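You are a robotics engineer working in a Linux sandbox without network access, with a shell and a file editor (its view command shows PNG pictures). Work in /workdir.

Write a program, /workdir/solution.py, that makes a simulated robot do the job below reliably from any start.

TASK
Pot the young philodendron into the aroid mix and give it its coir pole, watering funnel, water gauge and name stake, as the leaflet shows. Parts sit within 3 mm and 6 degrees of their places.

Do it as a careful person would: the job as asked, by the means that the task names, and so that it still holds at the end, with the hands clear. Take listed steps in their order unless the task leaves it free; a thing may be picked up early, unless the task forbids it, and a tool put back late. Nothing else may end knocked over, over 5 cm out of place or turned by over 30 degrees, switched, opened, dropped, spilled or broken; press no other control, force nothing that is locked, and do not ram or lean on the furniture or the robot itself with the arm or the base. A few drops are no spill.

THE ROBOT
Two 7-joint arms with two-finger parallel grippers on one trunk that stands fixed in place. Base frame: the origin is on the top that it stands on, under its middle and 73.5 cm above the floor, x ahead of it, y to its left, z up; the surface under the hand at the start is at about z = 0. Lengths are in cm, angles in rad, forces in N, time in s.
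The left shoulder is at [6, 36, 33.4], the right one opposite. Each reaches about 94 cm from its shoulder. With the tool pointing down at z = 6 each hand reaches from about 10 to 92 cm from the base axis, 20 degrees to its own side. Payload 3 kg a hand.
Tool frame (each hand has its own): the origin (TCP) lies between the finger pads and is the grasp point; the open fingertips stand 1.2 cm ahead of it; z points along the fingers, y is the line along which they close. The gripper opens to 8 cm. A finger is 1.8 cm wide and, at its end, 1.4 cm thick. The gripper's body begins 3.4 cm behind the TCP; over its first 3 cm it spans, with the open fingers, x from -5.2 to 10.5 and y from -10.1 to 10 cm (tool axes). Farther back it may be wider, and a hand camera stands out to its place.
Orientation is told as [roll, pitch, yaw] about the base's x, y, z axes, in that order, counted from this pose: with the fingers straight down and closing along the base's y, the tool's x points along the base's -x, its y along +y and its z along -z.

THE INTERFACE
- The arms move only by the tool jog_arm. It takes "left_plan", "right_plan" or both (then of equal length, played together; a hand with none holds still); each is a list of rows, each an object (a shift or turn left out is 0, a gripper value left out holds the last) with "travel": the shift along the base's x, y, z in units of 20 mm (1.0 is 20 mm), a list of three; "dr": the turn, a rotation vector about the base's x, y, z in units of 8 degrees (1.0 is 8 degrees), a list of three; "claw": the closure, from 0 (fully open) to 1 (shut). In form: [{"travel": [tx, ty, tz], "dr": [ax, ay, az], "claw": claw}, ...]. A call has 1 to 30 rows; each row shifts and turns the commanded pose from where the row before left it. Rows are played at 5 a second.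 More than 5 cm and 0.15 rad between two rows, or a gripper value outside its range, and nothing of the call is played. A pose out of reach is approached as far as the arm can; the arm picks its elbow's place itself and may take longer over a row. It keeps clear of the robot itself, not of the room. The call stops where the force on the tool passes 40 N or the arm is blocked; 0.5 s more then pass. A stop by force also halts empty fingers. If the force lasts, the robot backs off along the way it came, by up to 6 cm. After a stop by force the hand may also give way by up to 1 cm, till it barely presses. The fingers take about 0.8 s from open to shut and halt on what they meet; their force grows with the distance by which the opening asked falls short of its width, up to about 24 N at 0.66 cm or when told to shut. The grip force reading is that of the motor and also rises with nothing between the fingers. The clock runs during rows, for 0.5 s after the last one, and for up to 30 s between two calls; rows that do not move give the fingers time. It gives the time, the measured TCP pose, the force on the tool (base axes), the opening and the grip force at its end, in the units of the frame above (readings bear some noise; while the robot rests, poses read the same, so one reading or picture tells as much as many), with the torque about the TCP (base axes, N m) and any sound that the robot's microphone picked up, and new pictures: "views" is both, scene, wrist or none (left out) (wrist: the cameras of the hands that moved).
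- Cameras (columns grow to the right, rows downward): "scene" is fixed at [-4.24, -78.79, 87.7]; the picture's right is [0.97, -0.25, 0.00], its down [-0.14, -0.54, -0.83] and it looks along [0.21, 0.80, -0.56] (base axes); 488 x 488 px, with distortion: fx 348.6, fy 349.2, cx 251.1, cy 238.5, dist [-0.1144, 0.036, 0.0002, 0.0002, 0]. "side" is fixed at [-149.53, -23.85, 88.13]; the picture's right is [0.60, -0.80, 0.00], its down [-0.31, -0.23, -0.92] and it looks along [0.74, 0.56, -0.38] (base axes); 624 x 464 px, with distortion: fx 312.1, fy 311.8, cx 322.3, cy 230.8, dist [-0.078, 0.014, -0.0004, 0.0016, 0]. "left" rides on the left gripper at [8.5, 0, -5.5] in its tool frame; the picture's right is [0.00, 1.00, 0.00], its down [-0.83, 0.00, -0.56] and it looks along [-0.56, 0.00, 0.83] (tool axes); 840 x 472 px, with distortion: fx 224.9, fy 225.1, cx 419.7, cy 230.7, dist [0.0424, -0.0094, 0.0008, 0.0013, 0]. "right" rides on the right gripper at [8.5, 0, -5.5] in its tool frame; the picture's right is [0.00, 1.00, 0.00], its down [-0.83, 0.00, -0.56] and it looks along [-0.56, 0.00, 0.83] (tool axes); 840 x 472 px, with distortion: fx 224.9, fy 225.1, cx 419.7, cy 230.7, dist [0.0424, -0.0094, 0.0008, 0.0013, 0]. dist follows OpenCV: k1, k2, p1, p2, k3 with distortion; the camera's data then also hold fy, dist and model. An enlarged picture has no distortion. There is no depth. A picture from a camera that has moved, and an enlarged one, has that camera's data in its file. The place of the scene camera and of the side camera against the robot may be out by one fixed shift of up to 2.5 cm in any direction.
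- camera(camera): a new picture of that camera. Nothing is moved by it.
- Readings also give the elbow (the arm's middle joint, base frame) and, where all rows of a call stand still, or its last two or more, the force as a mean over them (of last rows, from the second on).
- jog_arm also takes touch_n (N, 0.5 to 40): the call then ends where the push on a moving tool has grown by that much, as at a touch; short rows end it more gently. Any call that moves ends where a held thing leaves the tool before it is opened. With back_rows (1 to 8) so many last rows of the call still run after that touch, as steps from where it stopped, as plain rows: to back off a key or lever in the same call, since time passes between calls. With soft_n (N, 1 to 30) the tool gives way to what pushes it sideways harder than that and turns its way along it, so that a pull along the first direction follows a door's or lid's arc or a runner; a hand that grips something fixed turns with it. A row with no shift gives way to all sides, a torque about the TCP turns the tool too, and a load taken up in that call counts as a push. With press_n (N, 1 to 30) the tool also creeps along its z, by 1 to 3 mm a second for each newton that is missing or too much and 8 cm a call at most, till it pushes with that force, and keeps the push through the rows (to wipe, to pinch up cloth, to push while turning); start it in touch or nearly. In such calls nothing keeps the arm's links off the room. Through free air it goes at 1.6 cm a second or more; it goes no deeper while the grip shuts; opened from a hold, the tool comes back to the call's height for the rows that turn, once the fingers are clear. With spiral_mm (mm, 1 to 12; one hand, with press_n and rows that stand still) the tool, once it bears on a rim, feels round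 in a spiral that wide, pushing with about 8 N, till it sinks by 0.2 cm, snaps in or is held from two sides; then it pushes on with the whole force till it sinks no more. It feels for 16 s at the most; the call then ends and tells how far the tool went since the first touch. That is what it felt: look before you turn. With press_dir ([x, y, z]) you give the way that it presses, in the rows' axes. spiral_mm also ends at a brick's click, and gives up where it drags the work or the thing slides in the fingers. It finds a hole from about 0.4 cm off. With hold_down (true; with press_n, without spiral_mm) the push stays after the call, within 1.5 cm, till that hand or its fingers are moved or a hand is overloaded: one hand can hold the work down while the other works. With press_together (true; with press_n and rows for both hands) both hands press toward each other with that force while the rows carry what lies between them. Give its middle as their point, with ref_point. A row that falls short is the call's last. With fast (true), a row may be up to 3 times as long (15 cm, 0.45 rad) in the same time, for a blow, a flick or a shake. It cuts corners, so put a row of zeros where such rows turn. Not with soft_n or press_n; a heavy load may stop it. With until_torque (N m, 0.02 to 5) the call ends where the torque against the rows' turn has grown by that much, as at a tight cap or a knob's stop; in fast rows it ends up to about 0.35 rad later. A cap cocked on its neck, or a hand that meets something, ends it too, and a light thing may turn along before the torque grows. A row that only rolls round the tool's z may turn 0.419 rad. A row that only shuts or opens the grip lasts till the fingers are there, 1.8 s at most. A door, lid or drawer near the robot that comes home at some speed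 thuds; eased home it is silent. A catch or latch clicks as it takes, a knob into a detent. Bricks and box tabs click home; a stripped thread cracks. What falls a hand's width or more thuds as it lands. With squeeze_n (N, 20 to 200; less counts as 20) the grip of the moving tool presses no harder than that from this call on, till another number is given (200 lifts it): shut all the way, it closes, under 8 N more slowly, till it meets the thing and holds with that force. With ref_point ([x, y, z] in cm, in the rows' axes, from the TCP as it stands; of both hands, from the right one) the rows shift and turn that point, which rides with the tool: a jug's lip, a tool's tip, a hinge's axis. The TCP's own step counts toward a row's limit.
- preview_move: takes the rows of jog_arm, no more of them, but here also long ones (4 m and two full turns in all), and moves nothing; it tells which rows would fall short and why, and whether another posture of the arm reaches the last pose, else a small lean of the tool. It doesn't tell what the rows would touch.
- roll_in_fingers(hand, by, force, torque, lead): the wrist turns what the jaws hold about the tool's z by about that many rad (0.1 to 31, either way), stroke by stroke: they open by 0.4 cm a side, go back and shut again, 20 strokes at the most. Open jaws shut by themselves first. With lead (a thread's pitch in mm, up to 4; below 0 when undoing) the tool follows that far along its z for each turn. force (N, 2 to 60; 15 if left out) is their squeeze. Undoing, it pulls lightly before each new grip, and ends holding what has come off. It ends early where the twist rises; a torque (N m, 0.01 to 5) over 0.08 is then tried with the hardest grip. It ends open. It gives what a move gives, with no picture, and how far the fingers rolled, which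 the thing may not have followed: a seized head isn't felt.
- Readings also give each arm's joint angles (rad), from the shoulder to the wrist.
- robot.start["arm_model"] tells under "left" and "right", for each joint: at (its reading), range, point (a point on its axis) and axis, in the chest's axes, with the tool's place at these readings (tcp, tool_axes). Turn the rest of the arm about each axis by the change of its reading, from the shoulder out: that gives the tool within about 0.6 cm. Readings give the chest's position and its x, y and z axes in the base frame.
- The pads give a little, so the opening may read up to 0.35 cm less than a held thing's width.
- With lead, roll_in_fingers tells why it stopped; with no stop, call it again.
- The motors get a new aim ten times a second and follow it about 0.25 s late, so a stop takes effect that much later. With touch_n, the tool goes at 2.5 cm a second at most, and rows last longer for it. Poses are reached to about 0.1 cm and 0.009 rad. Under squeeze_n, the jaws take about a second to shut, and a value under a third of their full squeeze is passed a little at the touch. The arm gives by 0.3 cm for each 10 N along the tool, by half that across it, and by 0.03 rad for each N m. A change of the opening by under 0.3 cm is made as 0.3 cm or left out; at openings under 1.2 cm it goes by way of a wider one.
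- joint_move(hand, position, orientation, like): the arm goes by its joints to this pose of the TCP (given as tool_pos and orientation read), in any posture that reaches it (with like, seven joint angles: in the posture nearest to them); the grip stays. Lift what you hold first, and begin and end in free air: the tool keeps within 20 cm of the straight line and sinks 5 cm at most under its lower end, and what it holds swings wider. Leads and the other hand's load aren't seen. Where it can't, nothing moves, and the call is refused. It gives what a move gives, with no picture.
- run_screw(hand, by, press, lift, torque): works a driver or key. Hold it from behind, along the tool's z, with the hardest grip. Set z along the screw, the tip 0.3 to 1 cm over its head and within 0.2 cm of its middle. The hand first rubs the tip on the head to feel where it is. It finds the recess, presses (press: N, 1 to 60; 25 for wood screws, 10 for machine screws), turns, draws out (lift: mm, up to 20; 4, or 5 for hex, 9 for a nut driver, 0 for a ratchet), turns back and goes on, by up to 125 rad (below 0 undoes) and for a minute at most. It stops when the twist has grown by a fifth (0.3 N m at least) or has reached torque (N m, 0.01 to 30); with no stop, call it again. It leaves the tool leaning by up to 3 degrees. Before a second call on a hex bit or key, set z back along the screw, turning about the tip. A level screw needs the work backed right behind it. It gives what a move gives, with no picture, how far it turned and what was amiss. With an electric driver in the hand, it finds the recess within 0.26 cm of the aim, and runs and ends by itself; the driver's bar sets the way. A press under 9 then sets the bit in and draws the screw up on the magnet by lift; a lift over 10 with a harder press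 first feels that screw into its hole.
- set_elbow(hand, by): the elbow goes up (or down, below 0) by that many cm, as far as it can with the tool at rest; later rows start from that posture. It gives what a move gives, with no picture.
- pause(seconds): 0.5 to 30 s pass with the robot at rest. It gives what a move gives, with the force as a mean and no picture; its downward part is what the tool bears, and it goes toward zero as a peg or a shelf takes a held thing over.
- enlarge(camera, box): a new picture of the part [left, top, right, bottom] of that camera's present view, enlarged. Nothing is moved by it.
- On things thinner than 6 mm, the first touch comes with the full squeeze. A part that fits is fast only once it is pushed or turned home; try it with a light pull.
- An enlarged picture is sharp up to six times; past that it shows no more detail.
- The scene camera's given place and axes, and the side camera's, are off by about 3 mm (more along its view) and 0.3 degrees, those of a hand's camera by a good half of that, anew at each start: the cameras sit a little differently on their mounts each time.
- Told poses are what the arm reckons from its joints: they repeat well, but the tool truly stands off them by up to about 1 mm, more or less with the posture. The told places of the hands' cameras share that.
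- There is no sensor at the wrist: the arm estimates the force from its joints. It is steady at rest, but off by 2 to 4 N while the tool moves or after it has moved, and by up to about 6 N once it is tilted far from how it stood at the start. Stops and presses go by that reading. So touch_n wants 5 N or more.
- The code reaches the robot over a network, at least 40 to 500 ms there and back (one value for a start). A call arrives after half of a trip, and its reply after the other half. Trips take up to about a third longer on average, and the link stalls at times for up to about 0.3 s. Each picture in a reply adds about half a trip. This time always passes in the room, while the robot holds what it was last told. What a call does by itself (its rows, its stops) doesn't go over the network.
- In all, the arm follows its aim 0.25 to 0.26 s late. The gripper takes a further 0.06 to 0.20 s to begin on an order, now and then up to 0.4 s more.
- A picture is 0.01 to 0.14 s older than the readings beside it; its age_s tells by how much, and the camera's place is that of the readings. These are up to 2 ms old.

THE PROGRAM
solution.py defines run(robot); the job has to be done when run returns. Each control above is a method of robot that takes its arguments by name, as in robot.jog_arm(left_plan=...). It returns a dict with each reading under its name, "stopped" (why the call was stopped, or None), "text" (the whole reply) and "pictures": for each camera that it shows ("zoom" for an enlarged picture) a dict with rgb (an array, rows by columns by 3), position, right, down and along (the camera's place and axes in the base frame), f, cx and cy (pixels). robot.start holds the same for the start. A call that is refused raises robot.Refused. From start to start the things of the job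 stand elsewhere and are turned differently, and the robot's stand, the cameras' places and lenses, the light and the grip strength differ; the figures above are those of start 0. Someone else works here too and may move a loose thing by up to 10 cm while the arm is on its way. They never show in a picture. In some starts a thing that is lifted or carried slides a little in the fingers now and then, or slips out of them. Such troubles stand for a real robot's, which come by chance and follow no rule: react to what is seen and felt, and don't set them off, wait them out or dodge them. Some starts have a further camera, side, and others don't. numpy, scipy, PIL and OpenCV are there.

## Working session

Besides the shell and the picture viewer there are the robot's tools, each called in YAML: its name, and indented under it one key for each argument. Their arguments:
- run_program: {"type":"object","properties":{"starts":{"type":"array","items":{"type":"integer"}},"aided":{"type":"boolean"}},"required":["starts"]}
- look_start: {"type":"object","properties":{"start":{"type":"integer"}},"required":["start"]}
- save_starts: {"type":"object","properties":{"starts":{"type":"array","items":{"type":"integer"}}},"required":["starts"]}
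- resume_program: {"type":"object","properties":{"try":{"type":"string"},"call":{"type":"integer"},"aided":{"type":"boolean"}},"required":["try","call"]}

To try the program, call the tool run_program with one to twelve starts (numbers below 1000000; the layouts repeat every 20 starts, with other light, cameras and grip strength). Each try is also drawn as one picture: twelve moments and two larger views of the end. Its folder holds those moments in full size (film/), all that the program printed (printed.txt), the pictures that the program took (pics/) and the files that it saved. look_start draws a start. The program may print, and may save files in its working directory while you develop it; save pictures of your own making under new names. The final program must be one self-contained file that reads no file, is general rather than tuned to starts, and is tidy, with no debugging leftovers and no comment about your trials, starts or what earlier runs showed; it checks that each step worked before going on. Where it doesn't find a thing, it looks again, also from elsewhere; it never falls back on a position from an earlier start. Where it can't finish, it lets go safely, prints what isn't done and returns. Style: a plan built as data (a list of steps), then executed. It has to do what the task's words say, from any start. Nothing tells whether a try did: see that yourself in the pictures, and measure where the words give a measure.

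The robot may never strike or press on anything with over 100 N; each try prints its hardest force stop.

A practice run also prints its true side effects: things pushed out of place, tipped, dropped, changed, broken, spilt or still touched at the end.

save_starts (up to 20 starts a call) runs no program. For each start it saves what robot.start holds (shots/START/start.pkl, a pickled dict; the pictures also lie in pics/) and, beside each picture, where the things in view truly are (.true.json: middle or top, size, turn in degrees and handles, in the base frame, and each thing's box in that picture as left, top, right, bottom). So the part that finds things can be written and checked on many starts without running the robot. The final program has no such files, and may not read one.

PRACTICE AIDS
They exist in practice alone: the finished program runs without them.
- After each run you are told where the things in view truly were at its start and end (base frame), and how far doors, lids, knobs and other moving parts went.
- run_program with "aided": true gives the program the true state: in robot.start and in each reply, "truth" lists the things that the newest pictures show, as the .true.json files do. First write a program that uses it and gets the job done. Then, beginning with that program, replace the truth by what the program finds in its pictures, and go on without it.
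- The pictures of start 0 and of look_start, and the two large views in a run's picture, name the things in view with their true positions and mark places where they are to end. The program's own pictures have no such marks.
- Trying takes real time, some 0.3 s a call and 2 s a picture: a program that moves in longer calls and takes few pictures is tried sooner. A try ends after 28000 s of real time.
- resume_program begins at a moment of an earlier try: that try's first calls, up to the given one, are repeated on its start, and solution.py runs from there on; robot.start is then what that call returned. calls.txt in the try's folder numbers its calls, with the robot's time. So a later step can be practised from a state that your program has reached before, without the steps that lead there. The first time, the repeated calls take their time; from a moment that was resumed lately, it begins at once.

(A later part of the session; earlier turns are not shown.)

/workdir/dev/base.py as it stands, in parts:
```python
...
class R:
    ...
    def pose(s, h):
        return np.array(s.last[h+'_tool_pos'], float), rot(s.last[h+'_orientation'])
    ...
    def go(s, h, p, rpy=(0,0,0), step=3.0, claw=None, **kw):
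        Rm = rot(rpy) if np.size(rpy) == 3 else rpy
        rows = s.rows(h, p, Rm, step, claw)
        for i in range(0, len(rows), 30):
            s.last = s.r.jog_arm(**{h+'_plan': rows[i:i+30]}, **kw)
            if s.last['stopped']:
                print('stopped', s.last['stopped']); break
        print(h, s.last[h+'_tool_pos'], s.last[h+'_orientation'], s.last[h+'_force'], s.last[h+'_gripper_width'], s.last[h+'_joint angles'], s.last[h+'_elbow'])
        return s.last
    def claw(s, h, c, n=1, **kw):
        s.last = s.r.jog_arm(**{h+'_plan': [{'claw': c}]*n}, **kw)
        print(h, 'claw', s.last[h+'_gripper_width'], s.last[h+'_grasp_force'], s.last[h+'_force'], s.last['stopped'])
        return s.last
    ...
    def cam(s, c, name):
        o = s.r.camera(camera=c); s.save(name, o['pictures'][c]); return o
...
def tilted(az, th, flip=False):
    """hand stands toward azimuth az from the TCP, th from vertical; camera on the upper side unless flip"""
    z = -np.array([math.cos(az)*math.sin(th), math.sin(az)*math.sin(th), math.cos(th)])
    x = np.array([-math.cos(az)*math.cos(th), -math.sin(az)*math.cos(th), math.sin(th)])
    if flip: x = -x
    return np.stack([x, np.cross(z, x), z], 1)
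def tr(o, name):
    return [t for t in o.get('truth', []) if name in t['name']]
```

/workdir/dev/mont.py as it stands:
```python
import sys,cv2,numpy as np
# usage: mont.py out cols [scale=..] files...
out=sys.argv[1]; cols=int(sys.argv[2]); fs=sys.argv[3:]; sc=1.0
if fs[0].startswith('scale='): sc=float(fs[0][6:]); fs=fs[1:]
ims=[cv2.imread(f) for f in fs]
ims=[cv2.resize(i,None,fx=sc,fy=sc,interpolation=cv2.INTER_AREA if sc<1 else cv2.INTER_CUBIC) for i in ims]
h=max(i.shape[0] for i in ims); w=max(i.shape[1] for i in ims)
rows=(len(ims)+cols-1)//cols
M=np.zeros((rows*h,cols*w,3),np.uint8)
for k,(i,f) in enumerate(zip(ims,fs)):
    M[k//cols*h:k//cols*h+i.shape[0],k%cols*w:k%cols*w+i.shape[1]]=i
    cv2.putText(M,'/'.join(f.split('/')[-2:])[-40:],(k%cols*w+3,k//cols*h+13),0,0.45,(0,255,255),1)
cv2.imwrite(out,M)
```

run_program:
  starts: [15]
  aided: true

```text
start 15: the program ran to its end; ended at 28 s after 28 calls; force stops 0; side effects: none; picture: runs/007_start15/film.png
truly, at the start (base frame, cm): young philodendron middle [42.2, 24.6, 8.5], turned -101.0 degrees; coir pole section middle [27.6, -16.7, 5.4], turned 103.0 degrees; coir pole section middle [25.7, -31.3, 5.4], turned 108.0 degrees; coir pole section middle [45.2, -13.4, 5.4], turned -171.0 degrees; watering funnel middle [38.5, -34.0, 3.3], turned 119.0 degrees; water gauge middle [30.8, 38.4, 4.8], turned 95.0 degrees; bamboo name stake middle [38.1, 33.5, 4.9], turned -90.0 degrees; leaflet middle [60.8, -0.3, 13.3], turned -88.0 degrees; glazed planter middle [29.9, 3.5, 6.4], turned -90.0 degrees
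truly, at the end (base frame, cm): young philodendron middle [42.1, 24.5, 8.5], turned -101.0 degrees; coir pole section middle [27.6, -16.7, 5.4], turned 103.0 degrees; coir pole section middle [25.7, -31.3, 5.4], turned 108.0 degrees; coir pole section middle [45.2, -13.4, 5.4], turned -171.0 degrees; watering funnel middle [38.5, -34.0, 3.3], turned 119.0 degrees; water gauge middle [30.8, 38.4, 4.8], turned 95.0 degrees; bamboo name stake middle [38.1, 33.5, 4.9], turned -90.0 degrees; leaflet middle [60.8, -0.3, 13.3], turned -88.0 degrees; glazed planter middle [29.9, 3.5, 6.4], turned -90.0 degrees; work board middle [31.2, 3.5, 1.8], turned -90.0 degrees
y as much as was asked; the commanded pose now lies on the row's line, as far along as the tool got
left [42.96, 24.13, 14.53] [0.004, 0.0, -0.192] [-0.1, 0.9, -0.1] 7.99 [0.185, -0.098, 0.133, 2.765, 0.021, 0.473, 0.105] [10.79, 34.0, 65.59]
a2 [{'name': 'young philodendron', 'centre': [42.1, 24.5, 8.5], 'size': [10.1, 8.1, 15.2], 'yaw': -101.0, 'tilt': 0, 'foot_top_z': [0.9, 16.1]}]
stopped stopped in row 1 (left hand): the force on the tool changed by as much as was asked; the commanded pose now lies on the row's line, as far along as the tool got
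left [42.97, 24.15, 14.52] [0.004, 0.0, -0.192] [-0.4, 0.7, -0.9] 7.99 [0.185, -0.096, 0.131, 2.765, 0.021, 0.473, 0.105] [10.79, 34.0, 65.59]
a3 [{'name': 'young philodendron', 'centre': [42.1, 24.5, 8.5], 'size': [10.1, 8.1, 15.2], 'yaw': -101.0, 'tilt': 0, 'foot_top_z': [0.9, 16.1]}]
stopped stopped in row 1 (left hand): the force on the tool changed by as much as was asked; the commanded pose now lies on the row's line, as far along as the tool got
left [42.97, 24.13, 14.52] [0.004, 0.0, -0.192] [-1.1, -0.3, 0.4] 7.99 [0.185, -0.096, 0.133, 2.765, 0.021, 0.473, 0.105] [10.79, 34.0, 65.59]
a4 [{'name': 'young philodendron', 'centre': [42.1, 24.5, 8.5], 'size': [10.1, 8.1, 15.2], 'yaw': -101.0, 'tilt': 0, 'foot_top_z': [0.9, 16.1]}]
stopped stopped in row 1 (left hand): the force on the tool changed by as much as was asked; the commanded pose now lies on the row's line, as far along as the tool got
left [42.97, 24.17, 14.49] [0.004, 0.0, -0.192] [-0.4, 0.1, -0.8] 7.99 [0.183, -0.096, 0.133, 2.765, 0.021, 0.471, 0.103] [10.79, 34.0, 65.59]
a5 [{'name': 'young philodendron', 'centre': [42.1, 24.5, 8.5], 'size': [10.1, 8.1, 15.2], 'yaw': -101.0, 'tilt': 0, 'foot_top_z': [0.9, 16.1]}]
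stopped stopped in row 1 (left hand): the force on the tool changed by as much as was asked; the commanded pose now lies on the row's line, as far along as the tool got
left [42.95, 24.15, 14.5] [0.004, 0.0, -0.192] [-0.8, 0.6, 0.2] 7.99 [0.183, -0.096, 0.133, 2.765, 0.021, 0.473, 0.105] [10.79, 34.0, 65.59]
a6 [{'name': 'young philodendron', 'centre': [42.1, 24.5, 8.5], 'size': [10.1, 8.1, 15.2], 'yaw': -101.0, 'tilt': 0, 'foot_top_z': [0.9, 16.1]}]
left [43.86, 23.85, 24.9] [-0.007, 0.003, -0.194] [0.1, 0.0, -1.3] 7.99 [0.197, -0.335, 0.113, 2.66, 0.061, 0.819, 0.068] [3.2, 35.6, 65.91]
a7 [{'name': 'young philodendron', 'centre': [42.1, 24.5, 8.5], 'size': [10.1, 8.1, 15.2], 'yaw': -101.0, 'tilt': 0, 'foot_top_z': [0.9, 16.1]}]
```

```bash
cd /workdir; d=runs/007_start15; python3 dev/mont.py view/a.png 3 scale=0.6 $d/a?.png; cut -c1-200 $d/printed.txt
```

```text
{'name': 'young philodendron', 'centre': [42.2, 24.6, 8.5], 'size': [10.1, 8.1, 15.2], 'yaw': -101.0, 'tilt': 0, 'foot_top_z': [0.9, 16.1]}
right [42.88, -10.04, 34.02] [-0.002, -0.002, 0.0] [-0.9, -0.1, 0.3] 7.99 [0.332, -0.307, 0.265, 2.37, 0.087, 1.07, 0.543] [3.49, -34.61, 65.91]
right [43.13, -4.99, 26.03] [0.005, -0.395, 1.567] [-0.2, -1.3, -0.3] 7.99 [0.686, -0.169, -0.044, 2.531, 0.555, 0.613, -1.358] [8.39, -34.48, 65.89]
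left [43.9, 23.93, 24.92] [-0.002, -0.004, -0.192] [0.5, -0.2, 0.0] 7.99 [0.197, -0.339, 0.113, 2.663, 0.052, 0.813, 0.075] [3.11, 35.59, 65.89]
left [42.32, 24.21, 15.46] [0.0, 0.0, -0.192] [-0.4, 0.2, 0.5] 7.99 [0.192, -0.145, 0.129, 2.782, 0.04, 0.501, 0.093] [9.3, 34.29, 65.89]
a0 [{'name': 'young philodendron', 'centre': [42.2, 24.6, 8.5], 'size': [10.1, 8.1, 15.2], 'yaw': -101.0, 'tilt': 0, 'foot_top_z': [0.9, 16.1]}]
left claw 1.7 32.9 [-0.2, 0.2, 1.3] None
[{'name': 'young philodendron', 'centre': [42.2, 24.7, 8.5], 'size': [10.1, 8.1, 15.2], 'yaw': -101.0, 'tilt': 1, 'foot_top_z': [0.9, 16.2]}]
a1 [{'name': 'young philodendron', 'centre': [42.2, 24.7, 8.5], 'size': [10.1, 8.1, 15.2], 'yaw': -101.0, 'tilt': 1, 'foot_top_z': [0.8, 16.3]}]
left claw 7.99 0.2 [-0.1, 0.2, 0.8] None
stopped stopped in row 2 (left hand): the force on the tool changed by as much as was asked; the commanded pose now lies on the row's line, as far along as the tool got
left [42.96, 24.13, 14.53] [0.004, 0.0, -0.192] [-0.1, 0.9, -0.1] 7.99 [0.185, -0.098, 0.133, 2.765, 0.021, 0.473, 0.105] [10.79, 34.0, 65.59]
a2 [{'name': 'young philodendron', 'centre': [42.1, 24.5, 8.5], 'size': [10.1, 8.1, 15.2], 'yaw': -101.0, 'tilt': 0, 'foot_top_z': [0.9, 16.1]}]
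stopped stopped in row 1 (left hand): the force on the tool changed by as much as was asked; the commanded pose now lies on the row's line, as far along as the tool got
left [42.97, 24.15, 14.52] [0.004, 0.0, -0.192] [-0.4, 0.7, -0.9] 7.99 [0.185, -0.096, 0.131, 2.765, 0.021, 0.473, 0.105] [10.79, 34.0, 65.59]
a3 [{'name': 'young philodendron', 'centre': [42.1, 24.5, 8.5], 'size': [10.1, 8.1, 15.2], 'yaw': -101.0, 'tilt': 0, 'foot_top_z': [0.9, 16.1]}]
stopped stopped in row 1 (left hand): the force on the tool changed by as much as was asked; the commanded pose now lies on the row's line, as far along as the tool got
left [42.97, 24.13, 14.52] [0.004, 0.0, -0.192] [-1.1, -0.3, 0.4] 7.99 [0.185, -0.096, 0.133, 2.765, 0.021, 0.473, 0.105] [10.79, 34.0, 65.59]
a4 [{'name': 'young philodendron', 'centre': [42.1, 24.5, 8.5], 'size': [10.1, 8.1, 15.2], 'yaw': -101.0, 'tilt': 0, 'foot_top_z': [0.9, 16.1]}]
stopped stopped in row 1 (left hand): the force on the tool changed by as much as was asked; the commanded pose now lies on the row's line, as far along as the tool got
left [42.97, 24.17, 14.49] [0.004, 0.0, -0.192] [-0.4, 0.1, -0.8] 7.99 [0.183, -0.096, 0.133, 2.765, 0.021, 0.471, 0.103] [10.79, 34.0, 65.59]
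a5 [{'name': 'young philodendron', 'centre': [42.1, 24.5, 8.5], 'size': [10.1, 8.1, 15.2], 'yaw': -101.0, 'tilt': 0, 'foot_top_z': [0.9, 16.1]}]
stopped stopped in row 1 (left hand): the force on the tool changed by as much as was asked; the commanded pose now lies on the row's line, as far along as the tool got
left [42.95, 24.15, 14.5] [0.004, 0.0, -0.192] [-0.8, 0.6, 0.2] 7.99 [0.183, -0.096, 0.133, 2.765, 0.021, 0.473, 0.105] [10.79, 34.0, 65.59]
a6 [{'name': 'young philodendron', 'centre': [42.1, 24.5, 8.5], 'size': [10.1, 8.1, 15.2], 'yaw': -101.0, 'tilt': 0, 'foot_top_z': [0.9, 16.1]}]
left [43.86, 23.85, 24.9] [-0.007, 0.003, -0.194] [0.1, 0.0, -1.3] 7.99 [0.197, -0.335, 0.113, 2.66, 0.061, 0.819, 0.068] [3.2, 35.6, 65.91]
a7 [{'name': 'young philodendron', 'centre': [42.1, 24.5, 8.5], 'size': [10.1, 8.1, 15.2], 'yaw': -101.0, 'tilt': 0, 'foot_top_z': [0.9, 16.1]}]
```

View /workdir/view/a.png

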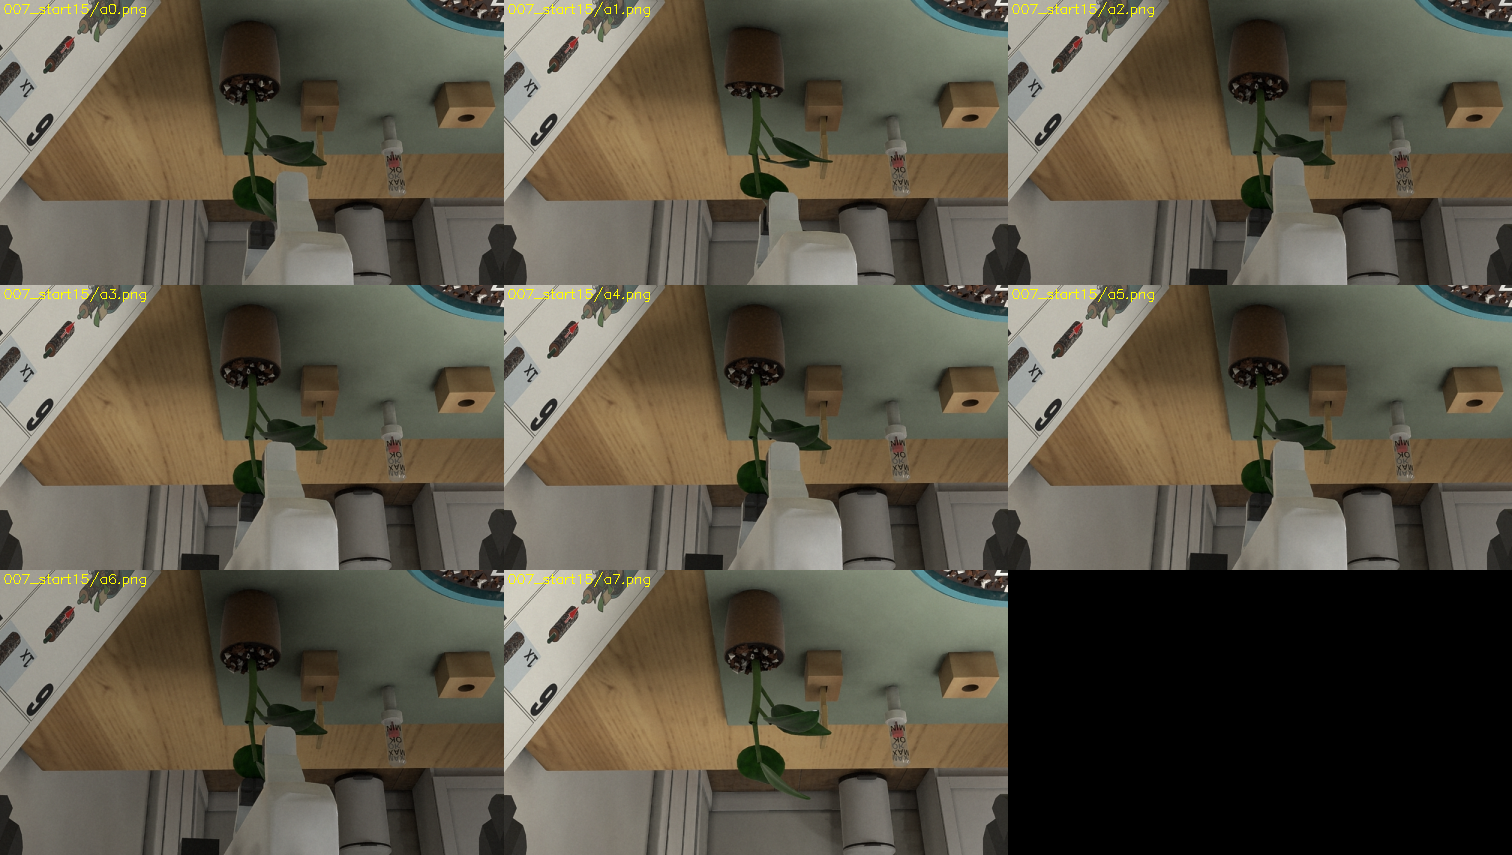

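```bash
cd /workdir && cat dev/base.py > solution.py; cat >> solution.py <<'EOF'
rad=math.radians
def run(robot):
    r = R(robot)
    def T(n):
        o=robot.camera(camera='scene'); print('   TRUTH',[(t['centre'],t['yaw'],t['tilt'],t['foot_top_z']) for t in tr(o,n)])
    t = tr(robot.start,'philo')[0]
    y = rad(t['yaw']); B = Rot.from_rotvec([0,0,y]).as_matrix()
    P = np.array([*t['centre'][:2], 0.9]) - B@[-0.33,-1.83,0]
    C = np.array([*tr(robot.start,'planter')[0]['centre'][:2],0])
    az = y+math.pi/2
    r.go('right', [45,-30,35])
    Rm = tilted(az, rad(50))
    G = P+B@[0,0.2,7.0]
    r.go('left', G-Rm[:,2]*8+[0,0,10], Rm, claw=0.7)
    r.go('left', G-Rm[:,2]*8, Rm)
    r.go('left', G, Rm, step=1.5)
    r.claw('left',1, squeeze_n=20); T('philo')
    r.go('left', G+[0,0,14], Rm); T('philo')
    Rm = tilted(0, rad(50))
    G = C+[-3.2+0.2,0,7.0]
    r.go('left', G+[0,0,14], Rm); T('philo'); r.cam('left','p0')
    r.go('left', G+[0,0,10], Rm); r.cam('left','p1')
    r.go('left', G+[0,0,4], Rm, step=0.4, touch_n=6); T('philo'); r.cam('left','p2')
    print(r.last['text'][:600])
    r.claw('left',0.7); T('philo')
    p,_=r.pose('left')
    r.go('left', p-Rm[:,2]*8, Rm); T('philo'); r.cam('left','p3')
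    r.go('left', p-Rm[:,2]*8+[0,0,12], Rm)
    # gauge
    g = np.array([*tr(robot.start,'gauge')[0]['centre'][:2],0])
    Rm = tilted(0, rad(25))
    r.go('left', g+[0,0,30], Rm, claw=0.5)
    r.go('left', g+[0,0,14], Rm); r.cam('left','g0')
    r.go('left', g+[0,0,7.3], Rm, step=1.5); r.cam('left','g1')
    r.claw('left',1); T('gauge'); r.cam('left','g2')
    r.go('left', g+[0,0,26], Rm); T('gauge')
    G = C+[1.6,-4.8,6.4]
    r.go('left', G+[3,0,19.6], Rm)
    r.go('left', G+[0,0,11], Rm); T('gauge'); r.cam('left','g3')
    for dx in [0.5,0.35,0.2,0.1,0]:
        r.go('left', G+[dx,0,10], Rm); print('dx',dx)
        r.go('left', G+[dx,0,8.5], Rm, step=0.2, touch_n=6); T('gauge')
        p,_=r.pose('left')
        r.go('left', p+[0,0,1.5], Rm)
    r.go('left', G+[0,0,10], Rm)
    r.go('left', G+[0,0,6], Rm, step=0.3, touch_n=8); T('gauge'); r.cam('left','g4')
    print(r.last['text'][:600])
    r.claw('left',0.6); T('gauge')
    p,_=r.pose('left')
    r.go('left', p-Rm[:,2]*8, Rm); T('gauge'); r.cam('left','g5')
    r.go('left', p-Rm[:,2]*8+[0,0,10], Rm)
EOF
sed -i "s/print(h, s.last\[h+'_tool_pos'\].*/print(h, s.last[h+'_tool_pos'], s.last[h+'_force'], s.last[h+'_gripper_width'])/; s/print('stopped', s.last\['stopped'\])/print('stopped', s.last['stopped'][:70])/" solution.py dev/base.py
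```

```text
(no output)
```

run_program:
  starts: [15]
  aided: true

```text
start 15: the program ran to its end; ended at 72 s after 66 calls; force stops 0; side effects: none; picture: runs/008_start15/film.png
truly, at the start (base frame, cm): young philodendron middle [42.2, 24.6, 8.5], turned -101.0 degrees; coir pole section middle [27.6, -16.7, 5.4], turned 103.0 degrees; coir pole section middle [25.7, -31.3, 5.4], turned 108.0 degrees; coir pole section middle [45.2, -13.4, 5.4], turned -171.0 degrees; watering funnel middle [38.5, -34.0, 3.3], turned 119.0 degrees; water gauge middle [30.8, 38.4, 4.8], turned 95.0 degrees; bamboo name stake middle [38.1, 33.5, 4.9], turned -90.0 degrees; leaflet middle [60.8, -0.3, 13.3], turned -88.0 degrees; glazed planter middle [29.9, 3.5, 6.4], turned -90.0 degrees
truly, at the end (base frame, cm): young philodendron middle [42.2, 24.6, 8.5], turned -101.0 degrees; coir pole section middle [27.6, -16.7, 5.4], turned 103.0 degrees; coir pole section middle [25.7, -31.3, 5.4], turned 108.0 degrees; coir pole section middle [45.2, -13.4, 5.4], turned -171.0 degrees; watering funnel middle [38.5, -34.0, 3.3], turned 119.0 degrees; water gauge middle [31.5, -1.3, 10.6], turned 96.0 degrees; bamboo name stake middle [38.1, 33.5, 4.9], turned -90.0 degrees; glazed planter middle [29.9, 3.5, 6.4], turned -90.0 degrees; work board middle [31.2, 3.5, 1.8], turned -90.0 degrees; leaflet middle [61.4, -0.1, 13.3], turned -89.0 degrees
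 TRUTH [([30.8, 38.4, 23.6], 96.0, 0, [19.7, 27.5])]
left [34.49, -1.34, 25.84] [-0.9, 0.4, -1.0] 1.55
left [31.48, -1.29, 17.51] [-0.5, 0.0, -0.3] 1.55
   TRUTH [([31.4, -1.3, 15.0], 96.0, 1, [11.1, 18.9])]
left [32.03, -1.23, 16.34] [-0.5, -0.1, -0.8] 1.55
dx 0.5
stopped stopped in row 5 (left hand): the force on the tool changed by as much
left [32.01, -1.32, 15.87] [-1.1, 0.9, 0.0] 1.55
   TRUTH [([32.0, -1.3, 13.4], 96.0, 0, [9.5, 17.3])]
left [31.98, -1.34, 17.35] [-1.5, -0.1, 0.3] 1.55
left [31.88, -1.29, 16.44] [-0.7, 0.6, -0.2] 1.55
dx 0.35
stopped stopped in row 6 (left hand): the force on the tool changed by as much
left [31.83, -1.26, 15.87] [-1.1, 0.3, 0.0] 1.55
   TRUTH [([31.8, -1.3, 13.4], 96.0, 0, [9.5, 17.3])]
left [31.85, -1.27, 17.37] [-1.4, -0.3, -1.0] 1.55
left [31.74, -1.25, 16.35] [-1.3, 0.8, -0.6] 1.55
dx 0.2
left [31.67, -1.32, 14.93] [-0.8, 0.7, -0.9] 1.55
   TRUTH [([31.6, -1.3, 12.5], 96.0, 0, [8.5, 16.4])]
left [31.74, -1.38, 16.45] [-1.2, 0.8, -1.4] 1.55
left [31.57, -1.33, 16.42] [-1.3, 1.7, -1.3] 1.55
dx 0.1
left [31.62, -1.33, 14.88] [-0.5, 0.7, -0.3] 1.55
   TRUTH [([31.5, -1.3, 12.4], 96.0, 1, [8.5, 16.3])]
left [31.6, -1.32, 16.42] [-1.4, 0.7, -0.6] 1.55
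left [31.54, -1.28, 16.39] [-1.3, 1.0, 0.1] 1.55
dx 0
left [31.58, -1.27, 14.91] [1.3, -0.2, 1.1] 1.55
   TRUTH [([31.5, -1.3, 12.4], 96.0, 0, [8.5, 16.4])]
left [31.49, -1.29, 16.36] [-2.5, -0.1, -0.6] 1.55
left [31.48, -1.28, 16.36] [-1.4, 0.9, -1.0] 1.55
stopped stopped in row 14 (left hand): the force on the tool changed by as muc
left [31.53, -1.32, 13.07] [-0.2, 0.5, 0.5] 1.55
   TRUTH [([31.5, -1.3, 10.6], 96.0, 0, [6.7, 14.5])]
time: 66.6
left_tool_pos: [31.53, -1.32, 13.07]
left_orientation: [-0.002, 0.433, 0.003]
left_force: [-0.2, 0.5, 0.5]
left_ft_torque: [0.0, 0.06, 0.1]
left_gripper_width: 1.55
left_grasp_force: 20.0
left_joint angles: [0.433, 0.23, 0.436, 2.358, 0.304, 0.881, 0.646]
left_elbow: [17.7, 26.79, 62.49]
right_tool_pos: [44.94, -29.98, 35.0]
right_orientation: [0.0, 0.0, 0.002]
right_force: [-0.1, 0.2, -0.6]
right_ft_torque: [-0.01, 0.18, 0.0]
right_gripper_width: 7.99
right_grasp_force: 0.0
right_joint angles: [0.14, -0.487, 0.014, 2.513, 0.007, 1.115, 0.147]
right_elbow: [-1.4, -36.9, 65.19]
left 
left claw 3.26 0.1 [-0.5, 0.5, -0.1] None
   TRUTH [([31.5, -1.3, 10.6], 96.0, 0, [6.7, 14.5])]
left [34.87, -1.3, 20.42] [-0.2, 0.0, -1.1] 3.26
   TRUTH [([31.5, -1.3, 10.6], 96.0, 0, [6.7, 14.5])]
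left [34.91, -1.35, 30.29] [-1.3, 0.7, -0.5] 3.26
```

```bash
cd /workdir; d=runs/008_start15; python3 dev/mont.py view/a.png 3 scale=0.65 $d/p?.png $d/g[01345].png; cut -c1-150 $d/printed.txt | grep -v "^right_\|^left_[eo]\|left_joint"
```

```text
right [44.94, -29.98, 34.99] [-0.9, -0.6, -0.1] 7.99
left [50.12, 22.74, 23.1] [-0.9, 1.0, -0.2] 2.44
stopped stopped in row 3 (left hand): the arm was blocked; the commanded pose 
left [50.26, 22.7, 19.04] [0.0, 1.7, -0.4] 2.44
stopped stopped in row 3 (left hand): the arm was blocked; the commanded pose 
left [49.65, 22.79, 17.88] [-0.9, 0.8, -2.1] 2.44
left claw 0.0 0.1 [-0.8, 0.8, -2.1] None
   TRUTH [([42.2, 24.6, 8.5], -101.0, 0, [0.9, 16.1])]
left [44.05, 23.95, 21.9] [-1.0, 1.9, 0.3] 0.0
   TRUTH [([42.2, 24.6, 8.5], -101.0, 0, [0.9, 16.1])]
left [26.88, 3.37, 20.99] [-1.3, 1.6, -0.3] 0.0
   TRUTH [([42.2, 24.6, 8.5], -101.0, 0, [0.9, 16.1])]
left [26.89, 3.54, 16.94] [-1.0, 1.0, 0.0] 0.0
stopped stopped in row 12 (left hand): the force on the tool changed by as muc
left [26.93, 3.52, 12.98] [-0.4, 1.5, -0.7] 0.0
   TRUTH [([42.2, 24.6, 8.5], -101.0, 0, [0.9, 16.1])]
time: 17.8
left_tool_pos: [26.93, 3.52, 12.98]
left_force: [-0.4, 1.5, -0.7]
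left_ft_torque: [0.05, -0.06, 0.17]
left_gripper_width: 0.0
left_grasp_force: 0.1
lef
left claw 2.41 0.1 [-0.7, 1.0, -1.2] None
   TRUTH [([42.2, 24.6, 8.5], -101.0, 0, [0.9, 16.1])]
left [33.07, 3.57, 18.11] [-1.6, 1.0, -1.8] 2.41
   TRUTH [([42.2, 24.6, 8.5], -101.0, 0, [0.9, 16.1])]
left [33.02, 3.5, 30.17] [-1.3, 0.3, -0.9] 2.41
left [30.7, 38.47, 30.0] [-0.3, 0.7, -0.1] 4.0
left [30.87, 38.4, 13.98] [-1.0, -0.3, 0.2] 4.0
left [30.82, 38.34, 7.25] [-0.7, 0.2, -0.2] 4.0
left claw 1.55 20.2 [-0.9, 0.3, 0.0] None
   TRUTH [([30.8, 38.4, 4.8], 96.0, 0, [0.9, 8.7])]
left [30.8, 38.43, 26.07] [0.4, 0.4, -1.7] 1.55
   TRUTH [([30.8, 38.4, 23.6], 96.0, 0, [19.7, 27.5])]
left [34.49, -1.34, 25.84] [-0.9, 0.4, -1.0] 1.55
left [31.48, -1.29, 17.51] [-0.5, 0.0, -0.3] 1.55
   TRUTH [([31.4, -1.3, 15.0], 96.0, 1, [11.1, 18.9])]
left [32.03, -1.23, 16.34] [-0.5, -0.1, -0.8] 1.55
dx 0.5
stopped stopped in row 5 (left hand): the force on the tool changed by as much
left [32.01, -1.32, 15.87] [-1.1, 0.9, 0.0] 1.55
   TRUTH [([32.0, -1.3, 13.4], 96.0, 0, [9.5, 17.3])]
left [31.98, -1.34, 17.35] [-1.5, -0.1, 0.3] 1.55
left [31.88, -1.29, 16.44] [-0.7, 0.6, -0.2] 1.55
dx 0.35
stopped stopped in row 6 (left hand): the force on the tool changed by as much
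left [31.83, -1.26, 15.87] [-1.1, 0.3, 0.0] 1.55
   TRUTH [([31.8, -1.3, 13.4], 96.0, 0, [9.5, 17.3])]
left [31.85, -1.27, 17.37] [-1.4, -0.3, -1.0] 1.55
left [31.74, -1.25, 16.35] [-1.3, 0.8, -0.6] 1.55
dx 0.2
left [31.67, -1.32, 14.93] [-0.8, 0.7, -0.9] 1.55
   TRUTH [([31.6, -1.3, 12.5], 96.0, 0, [8.5, 16.4])]
left [31.74, -1.38, 16.45] [-1.2, 0.8, -1.4] 1.55
left [31.57, -1.33, 16.42] [-1.3, 1.7, -1.3] 1.55
dx 0.1
left [31.62, -1.33, 14.88] [-0.5, 0.7, -0.3] 1.55
   TRUTH [([31.5, -1.3, 12.4], 96.0, 1, [8.5, 16.3])]
left [31.6, -1.32, 16.42] [-1.4, 0.7, -0.6] 1.55
left [31.54, -1.28, 16.39] [-1.3, 1.0, 0.1] 1.55
dx 0
left [31.58, -1.27, 14.91] [1.3, -0.2, 1.1] 1.55
   TRUTH [([31.5, -1.3, 12.4], 96.0, 0, [8.5, 16.4])]
left [31.49, -1.29, 16.36] [-2.5, -0.1, -0.6] 1.55
left [31.48, -1.28, 16.36] [-1.4, 0.9, -1.0] 1.55
stopped stopped in row 14 (left hand): the force on the tool changed by as muc
left [31.53, -1.32, 13.07] [-0.2, 0.5, 0.5] 1.55
   TRUTH [([31.5, -1.3, 10.6], 96.0, 0, [6.7, 14.5])]
time: 66.6
left_tool_pos: [31.53, -1.32, 13.07]
left_force: [-0.2, 0.5, 0.5]
left_ft_torque: [0.0, 0.06, 0.1]
left_gripper_width: 1.55
left_grasp_force: 20.0
left 
left claw 3.26 0.1 [-0.5, 0.5, -0.1] None
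   TRUTH [([31.5, -1.3, 10.6], 96.0, 0, [6.7, 14.5])]
left [34.87, -1.3, 20.42] [-0.2, 0.0, -1.1] 3.26
   TRUTH [([31.5, -1.3, 10.6], 96.0, 0, [6.7, 14.5])]
left [34.91, -1.35, 30.29] [-1.3, 0.7, -0.5] 3.26
```

View /workdir/view/a.png

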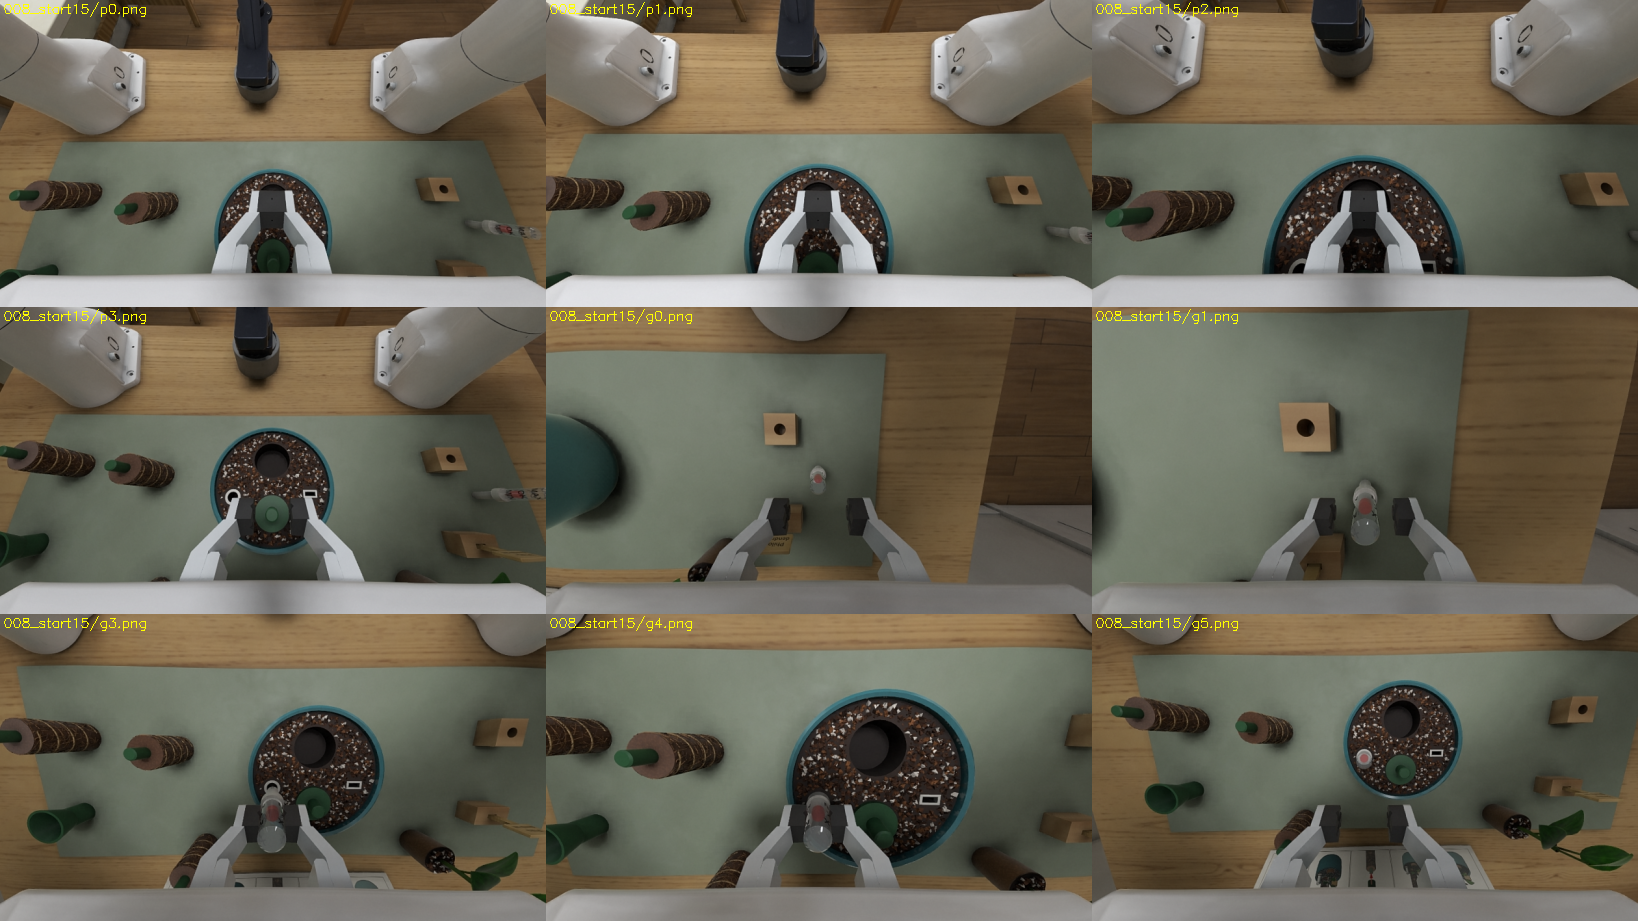

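```bash
cd /workdir && cat dev/base.py > solution.py; cat >> solution.py <<'EOF'
rad=math.radians
def run(robot):
    r = R(robot)
    def T(n):
        o=robot.camera(camera='scene'); print('   TRUTH',[(t['centre'],t['yaw'],t['tilt'],t['foot_top_z']) for t in tr(o,n)])
    t = tr(robot.start,'philo')[0]
    y = rad(t['yaw']); B = Rot.from_rotvec([0,0,y]).as_matrix()
    P = np.array([*t['centre'][:2], 0.9]) - B@[-0.33,-1.83,0]
    C = np.array([*tr(robot.start,'planter')[0]['centre'][:2],0])
    az = y+math.pi/2+rad(12)
    r.go('right', [45,-30,35])
    Rm = tilted(az, rad(10))
    g=np.array([0.25,-1.5,13.7])
    G = P+B@g
    r.go('left', G+[0,0,12], Rm, claw=0.45); r.cam('left','p0')
    r.go('left', G, Rm, step=1.5); r.cam('left','p1')
    r.claw('left',1, squeeze_n=20); T('philo'); r.cam('left','p2')
    r.go('left', G+[0,0,12], Rm); T('philo')
    B = Rot.from_rotvec([0,0,-math.pi/2]).as_matrix()
    Rm = tilted(rad(12), rad(10))
    G = C+[-3.2,0,0]+B@g
    r.go('left', G+[0,0,12.9], Rm); T('philo'); r.cam('left','p3')
    r.go('left', G+[0,0,10], Rm); r.cam('left','p4')
    r.go('left', G+[0,0,4], Rm, step=0.3, touch_n=5); T('philo'); r.cam('left','p5')
    r.claw('left',0.45); T('philo')
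    p,_=r.pose('left')
    r.go('left', p+[0,0,8], Rm); T('philo'); r.cam('left','p6')
    # stake
    g = np.array([*tr(robot.start,'stake')[0]['centre'][:2],0])
    Rm = tilted(rad(90), rad(45))
    r.go('left', g+[0,0,30], Rm, claw=0.75)
    r.go('left', g+[0,0,14], Rm); r.cam('left','s0')
    r.go('left', g+[0,0.3,7.5], Rm, step=1.5); r.cam('left','s1')
    r.claw('left',1); T('stake'); r.cam('left','s2')
    r.go('left', g+[0,0.3,20], Rm); T('stake')
    G = C+[1.2,4.7+0.3,6.2]
    r.go('left', G+[0,4,13.8], Rm)
    r.go('left', G+[0,0,11], Rm); T('stake'); r.cam('left','s3')
    for d in [(0.3,0),(0.2,0),(0.1,0),(0,0.3),(0,0.2),(0,0.1)]:
        r.go('left', G+[*d,10], Rm); print('dx',d)
        r.go('left', G+[*d,8.9], Rm, step=0.2, touch_n=6); T('stake')
        p,_=r.pose('left')
        r.go('left', p+[0,0,1.0], Rm)
    r.go('left', G+[0,0,10], Rm)
    r.go('left', G+[0,0,5], Rm, step=0.3, touch_n=6); T('stake'); r.cam('left','s4')
    r.claw('left',0.75); T('stake')
    p,_=r.pose('left')
    r.go('left', p-Rm[:,2]*8, Rm); T('stake'); r.cam('left','s5')
    r.go('left', [40,35,30], tilted(0,0))
EOF
sed -i "s/^    r.go('right', \[45,-30,35\])/    r.go('right', [45,-30,35]); r.go('left',[45,22,33])/" solution.py
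```

```text
(no output)
```

run_program:
  starts: [15]
  aided: true

```text
start 15: the program ran to its end; ended at 75 s after 72 calls; force stops 0; side effects: none; picture: runs/009_start15/film.png
truly, at the start (base frame, cm): young philodendron middle [42.2, 24.6, 8.5], turned -101.0 degrees; coir pole section middle [27.6, -16.7, 5.4], turned 103.0 degrees; coir pole section middle [25.7, -31.3, 5.4], turned 108.0 degrees; coir pole section middle [45.2, -13.4, 5.4], turned -171.0 degrees; watering funnel middle [38.5, -34.0, 3.3], turned 119.0 degrees; water gauge middle [30.8, 38.4, 4.8], turned 95.0 degrees; bamboo name stake middle [38.1, 33.5, 4.9], turned -90.0 degrees; leaflet middle [60.8, -0.3, 13.3], turned -88.0 degrees; glazed planter middle [29.9, 3.5, 6.4], turned -90.0 degrees
truly, at the end (base frame, cm): young philodendron middle [25.0, 3.8, 14.1], turned -91.0 degrees; coir pole section middle [27.6, -16.7, 5.4], turned 103.0 degrees; coir pole section middle [25.7, -31.3, 5.4], turned 108.0 degrees; coir pole section middle [45.2, -13.4, 5.4], turned -171.0 degrees; watering funnel middle [38.5, -34.0, 3.3], turned 119.0 degrees; water gauge middle [30.8, 38.4, 4.8], turned 95.0 degrees; bamboo name stake middle [31.2, 8.2, 10.1], turned -90.0 degrees; glazed planter middle [29.9, 3.5, 6.4], turned -90.0 degrees; leaflet middle [60.8, -0.3, 13.3], turned -88.0 degrees; work board middle [31.2, 3.5, 1.8], turned -90.0 degrees
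0.0, 0, [1.3, 8.4])]
left [38.14, 33.78, 20.01] [-1.9, 1.3, -1.8] 0.41
   TRUTH [([38.1, 33.5, 17.4], -90.0, 0, [13.8, 20.9])]
left [31.07, 12.46, 20.02] [-2.2, 1.3, -0.9] 0.41
left [31.1, 8.53, 17.19] [-1.7, 1.4, -1.0] 0.41
   TRUTH [([31.1, 8.3, 14.5], -90.0, 0, [11.0, 18.1])]
left [31.45, 8.5, 16.2] [-2.0, 0.7, -0.4] 0.41
dx (0.3, 0)
stopped stopped in row 5 (left hand): the force on the tool changed by as much
left [31.37, 8.54, 15.65] [-2.0, 1.4, -1.8] 0.41
   TRUTH [([31.3, 8.3, 13.0], -90.0, 0, [9.5, 16.6])]
left [31.36, 8.55, 16.62] [-2.3, 1.6, -1.5] 0.41
left [31.39, 8.42, 16.26] [-2.1, 1.9, -0.6] 0.41
dx (0.2, 0)
stopped stopped in row 6 (left hand): the force on the tool changed by as much
left [31.25, 8.53, 15.57] [-2.7, 1.3, 0.5] 0.41
   TRUTH [([31.2, 8.3, 12.9], -90.0, 0, [9.4, 16.5])]
left [31.25, 8.55, 16.55] [-2.2, 1.8, -1.2] 0.41
left [31.23, 8.43, 16.22] [-1.9, 0.3, -0.3] 0.41
dx (0.1, 0)
stopped stopped in row 5 (left hand): the force on the tool changed by as much
left [31.21, 8.5, 15.56] [-2.8, 1.7, -1.2] 0.41
   TRUTH [([31.2, 8.3, 12.9], -90.0, 0, [9.4, 16.5])]
left [31.22, 8.52, 16.53] [-1.8, 1.9, -1.8] 0.41
left [31.08, 8.78, 16.24] [-1.2, 1.7, -0.5] 0.41
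dx (0, 0.3)
stopped stopped in row 5 (left hand): the force on the tool changed by as much
left [31.1, 8.8, 15.72] [-3.1, 2.0, 0.2] 0.41
   TRUTH [([31.0, 8.5, 13.1], -90.0, 0, [9.5, 16.6])]
left [31.09, 8.8, 16.67] [-3.6, 1.6, -1.2] 0.41
left [31.04, 8.7, 16.24] [-1.9, 2.0, -0.7] 0.41
dx (0, 0.2)
stopped stopped in row 5 (left hand): the force on the tool changed by as much
left [31.21, 8.67, 15.72] [-2.3, 1.1, -0.1] 0.41
   TRUTH [([31.1, 8.4, 13.1], -90.0, 0, [9.5, 16.6])]
left [31.08, 8.71, 16.68] [-2.2, 1.6, -1.7] 0.41
left [31.12, 8.59, 16.2] [-2.3, 2.3, -1.1] 0.41
dx (0, 0.1)
stopped stopped in row 6 (left hand): the force on the tool changed by as much
left [31.16, 8.49, 15.53] [-1.7, 0.7, -0.6] 0.41
   TRUTH [([31.1, 8.3, 12.9], -90.0, 0, [9.3, 16.4])]
left [31.14, 8.58, 16.54] [-1.5, 2.1, -1.4] 0.41
left [31.15, 8.45, 16.21] [-2.0, 1.5, 0.1] 0.41
stopped stopped in row 14 (left hand): the force on the tool changed by as muc
left [31.14, 8.45, 12.7] [-2.8, 2.4, 0.0] 0.41
   TRUTH [([31.1, 8.2, 10.1], -90.0, 0, [6.5, 13.6])]
left claw 2.04 0.0 [-2.2, 1.7, -0.4] None
   TRUTH [([31.2, 8.2, 10.1], -90.0, 0, [6.5, 13.6])]
left [31.05, 14.16, 18.35] [-2.3, 2.6, -2.0] 2.04
   TRUTH [([31.2, 8.2, 10.1], -90.0, 0, [6.5, 13.6])]
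left [40.09, 35.01, 30.1] [-1.5, -0.2, -0.1] 2.04
```

```bash
cd /workdir; d=runs/009_start15; python3 dev/mont.py view/a.png 3 scale=0.6 $d/p[012356].png $d/s?.png; head -32 $d/printed.txt | cut -c1-120
```

```text
right [44.94, -29.98, 34.99] [-0.9, -0.6, -0.1] 7.99
left [44.93, 21.97, 33.0] [0.3, 0.3, 0.0] 7.99
left [42.46, 23.95, 26.68] [0.1, 1.7, 0.0] 4.4
left [42.35, 23.98, 14.61] [0.5, 0.6, 0.2] 4.4
left claw 2.11 15.5 [0.5, 0.4, 0.2] None
   TRUTH [([42.2, 24.6, 8.5], -101.0, 0, [0.9, 16.2])]
left [42.4, 24.01, 26.67] [-0.3, 0.3, -1.3] 1.26
   TRUTH [([42.2, 24.7, 20.5], -101.0, 0, [12.9, 28.2])]
left [25.19, 3.13, 26.48] [-0.3, 0.6, -1.2] 1.22
   TRUTH [([24.9, 3.8, 20.4], -91.0, 1, [12.7, 28.1])]
left [25.28, 3.38, 23.71] [0.5, 0.2, -0.6] 1.22
stopped stopped in row 14 (left hand): the force on the tool changed by as muc
left [25.27, 3.19, 20.22] [-0.4, 0.5, 1.0] 1.18
   TRUTH [([25.0, 3.8, 14.1], -91.0, 0, [6.5, 21.8])]
left claw 4.4 0.1 [-0.5, 0.5, 0.6] None
   TRUTH [([25.0, 3.8, 14.1], -91.0, 0, [6.5, 21.7])]
left [25.3, 3.22, 28.2] [-1.1, -0.1, -0.3] 4.4
   TRUTH [([25.0, 3.8, 14.1], -91.0, 0, [6.5, 21.7])]
left [37.99, 33.52, 30.08] [-2.6, 0.9, 0.2] 1.92
left [38.12, 33.49, 13.93] [-2.7, 1.7, -0.8] 1.92
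left [38.11, 33.77, 7.5] [-2.1, 1.5, -0.4] 1.92
left claw 0.41 34.0 [-2.0, 1.8, -0.5] None
   TRUTH [([38.0, 33.5, 4.9], -90.0, 0, [1.3, 8.4])]
left [38.14, 33.78, 20.01] [-1.9, 1.3, -1.8] 0.41
   TRUTH [([38.1, 33.5, 17.4], -90.0, 0, [13.8, 20.9])]
left [31.07, 12.46, 20.02] [-2.2, 1.3, -0.9] 0.41
left [31.1, 8.53, 17.19] [-1.7, 1.4, -1.0] 0.41
   TRUTH [([31.1, 8.3, 14.5], -90.0, 0, [11.0, 18.1])]
left [31.45, 8.5, 16.2] [-2.0, 0.7, -0.4] 0.41
dx (0.3, 0)
stopped stopped in row 5 (left hand): the force on the tool changed by as much
left [31.37, 8.54, 15.65] [-2.0, 1.4, -1.8] 0.41
```

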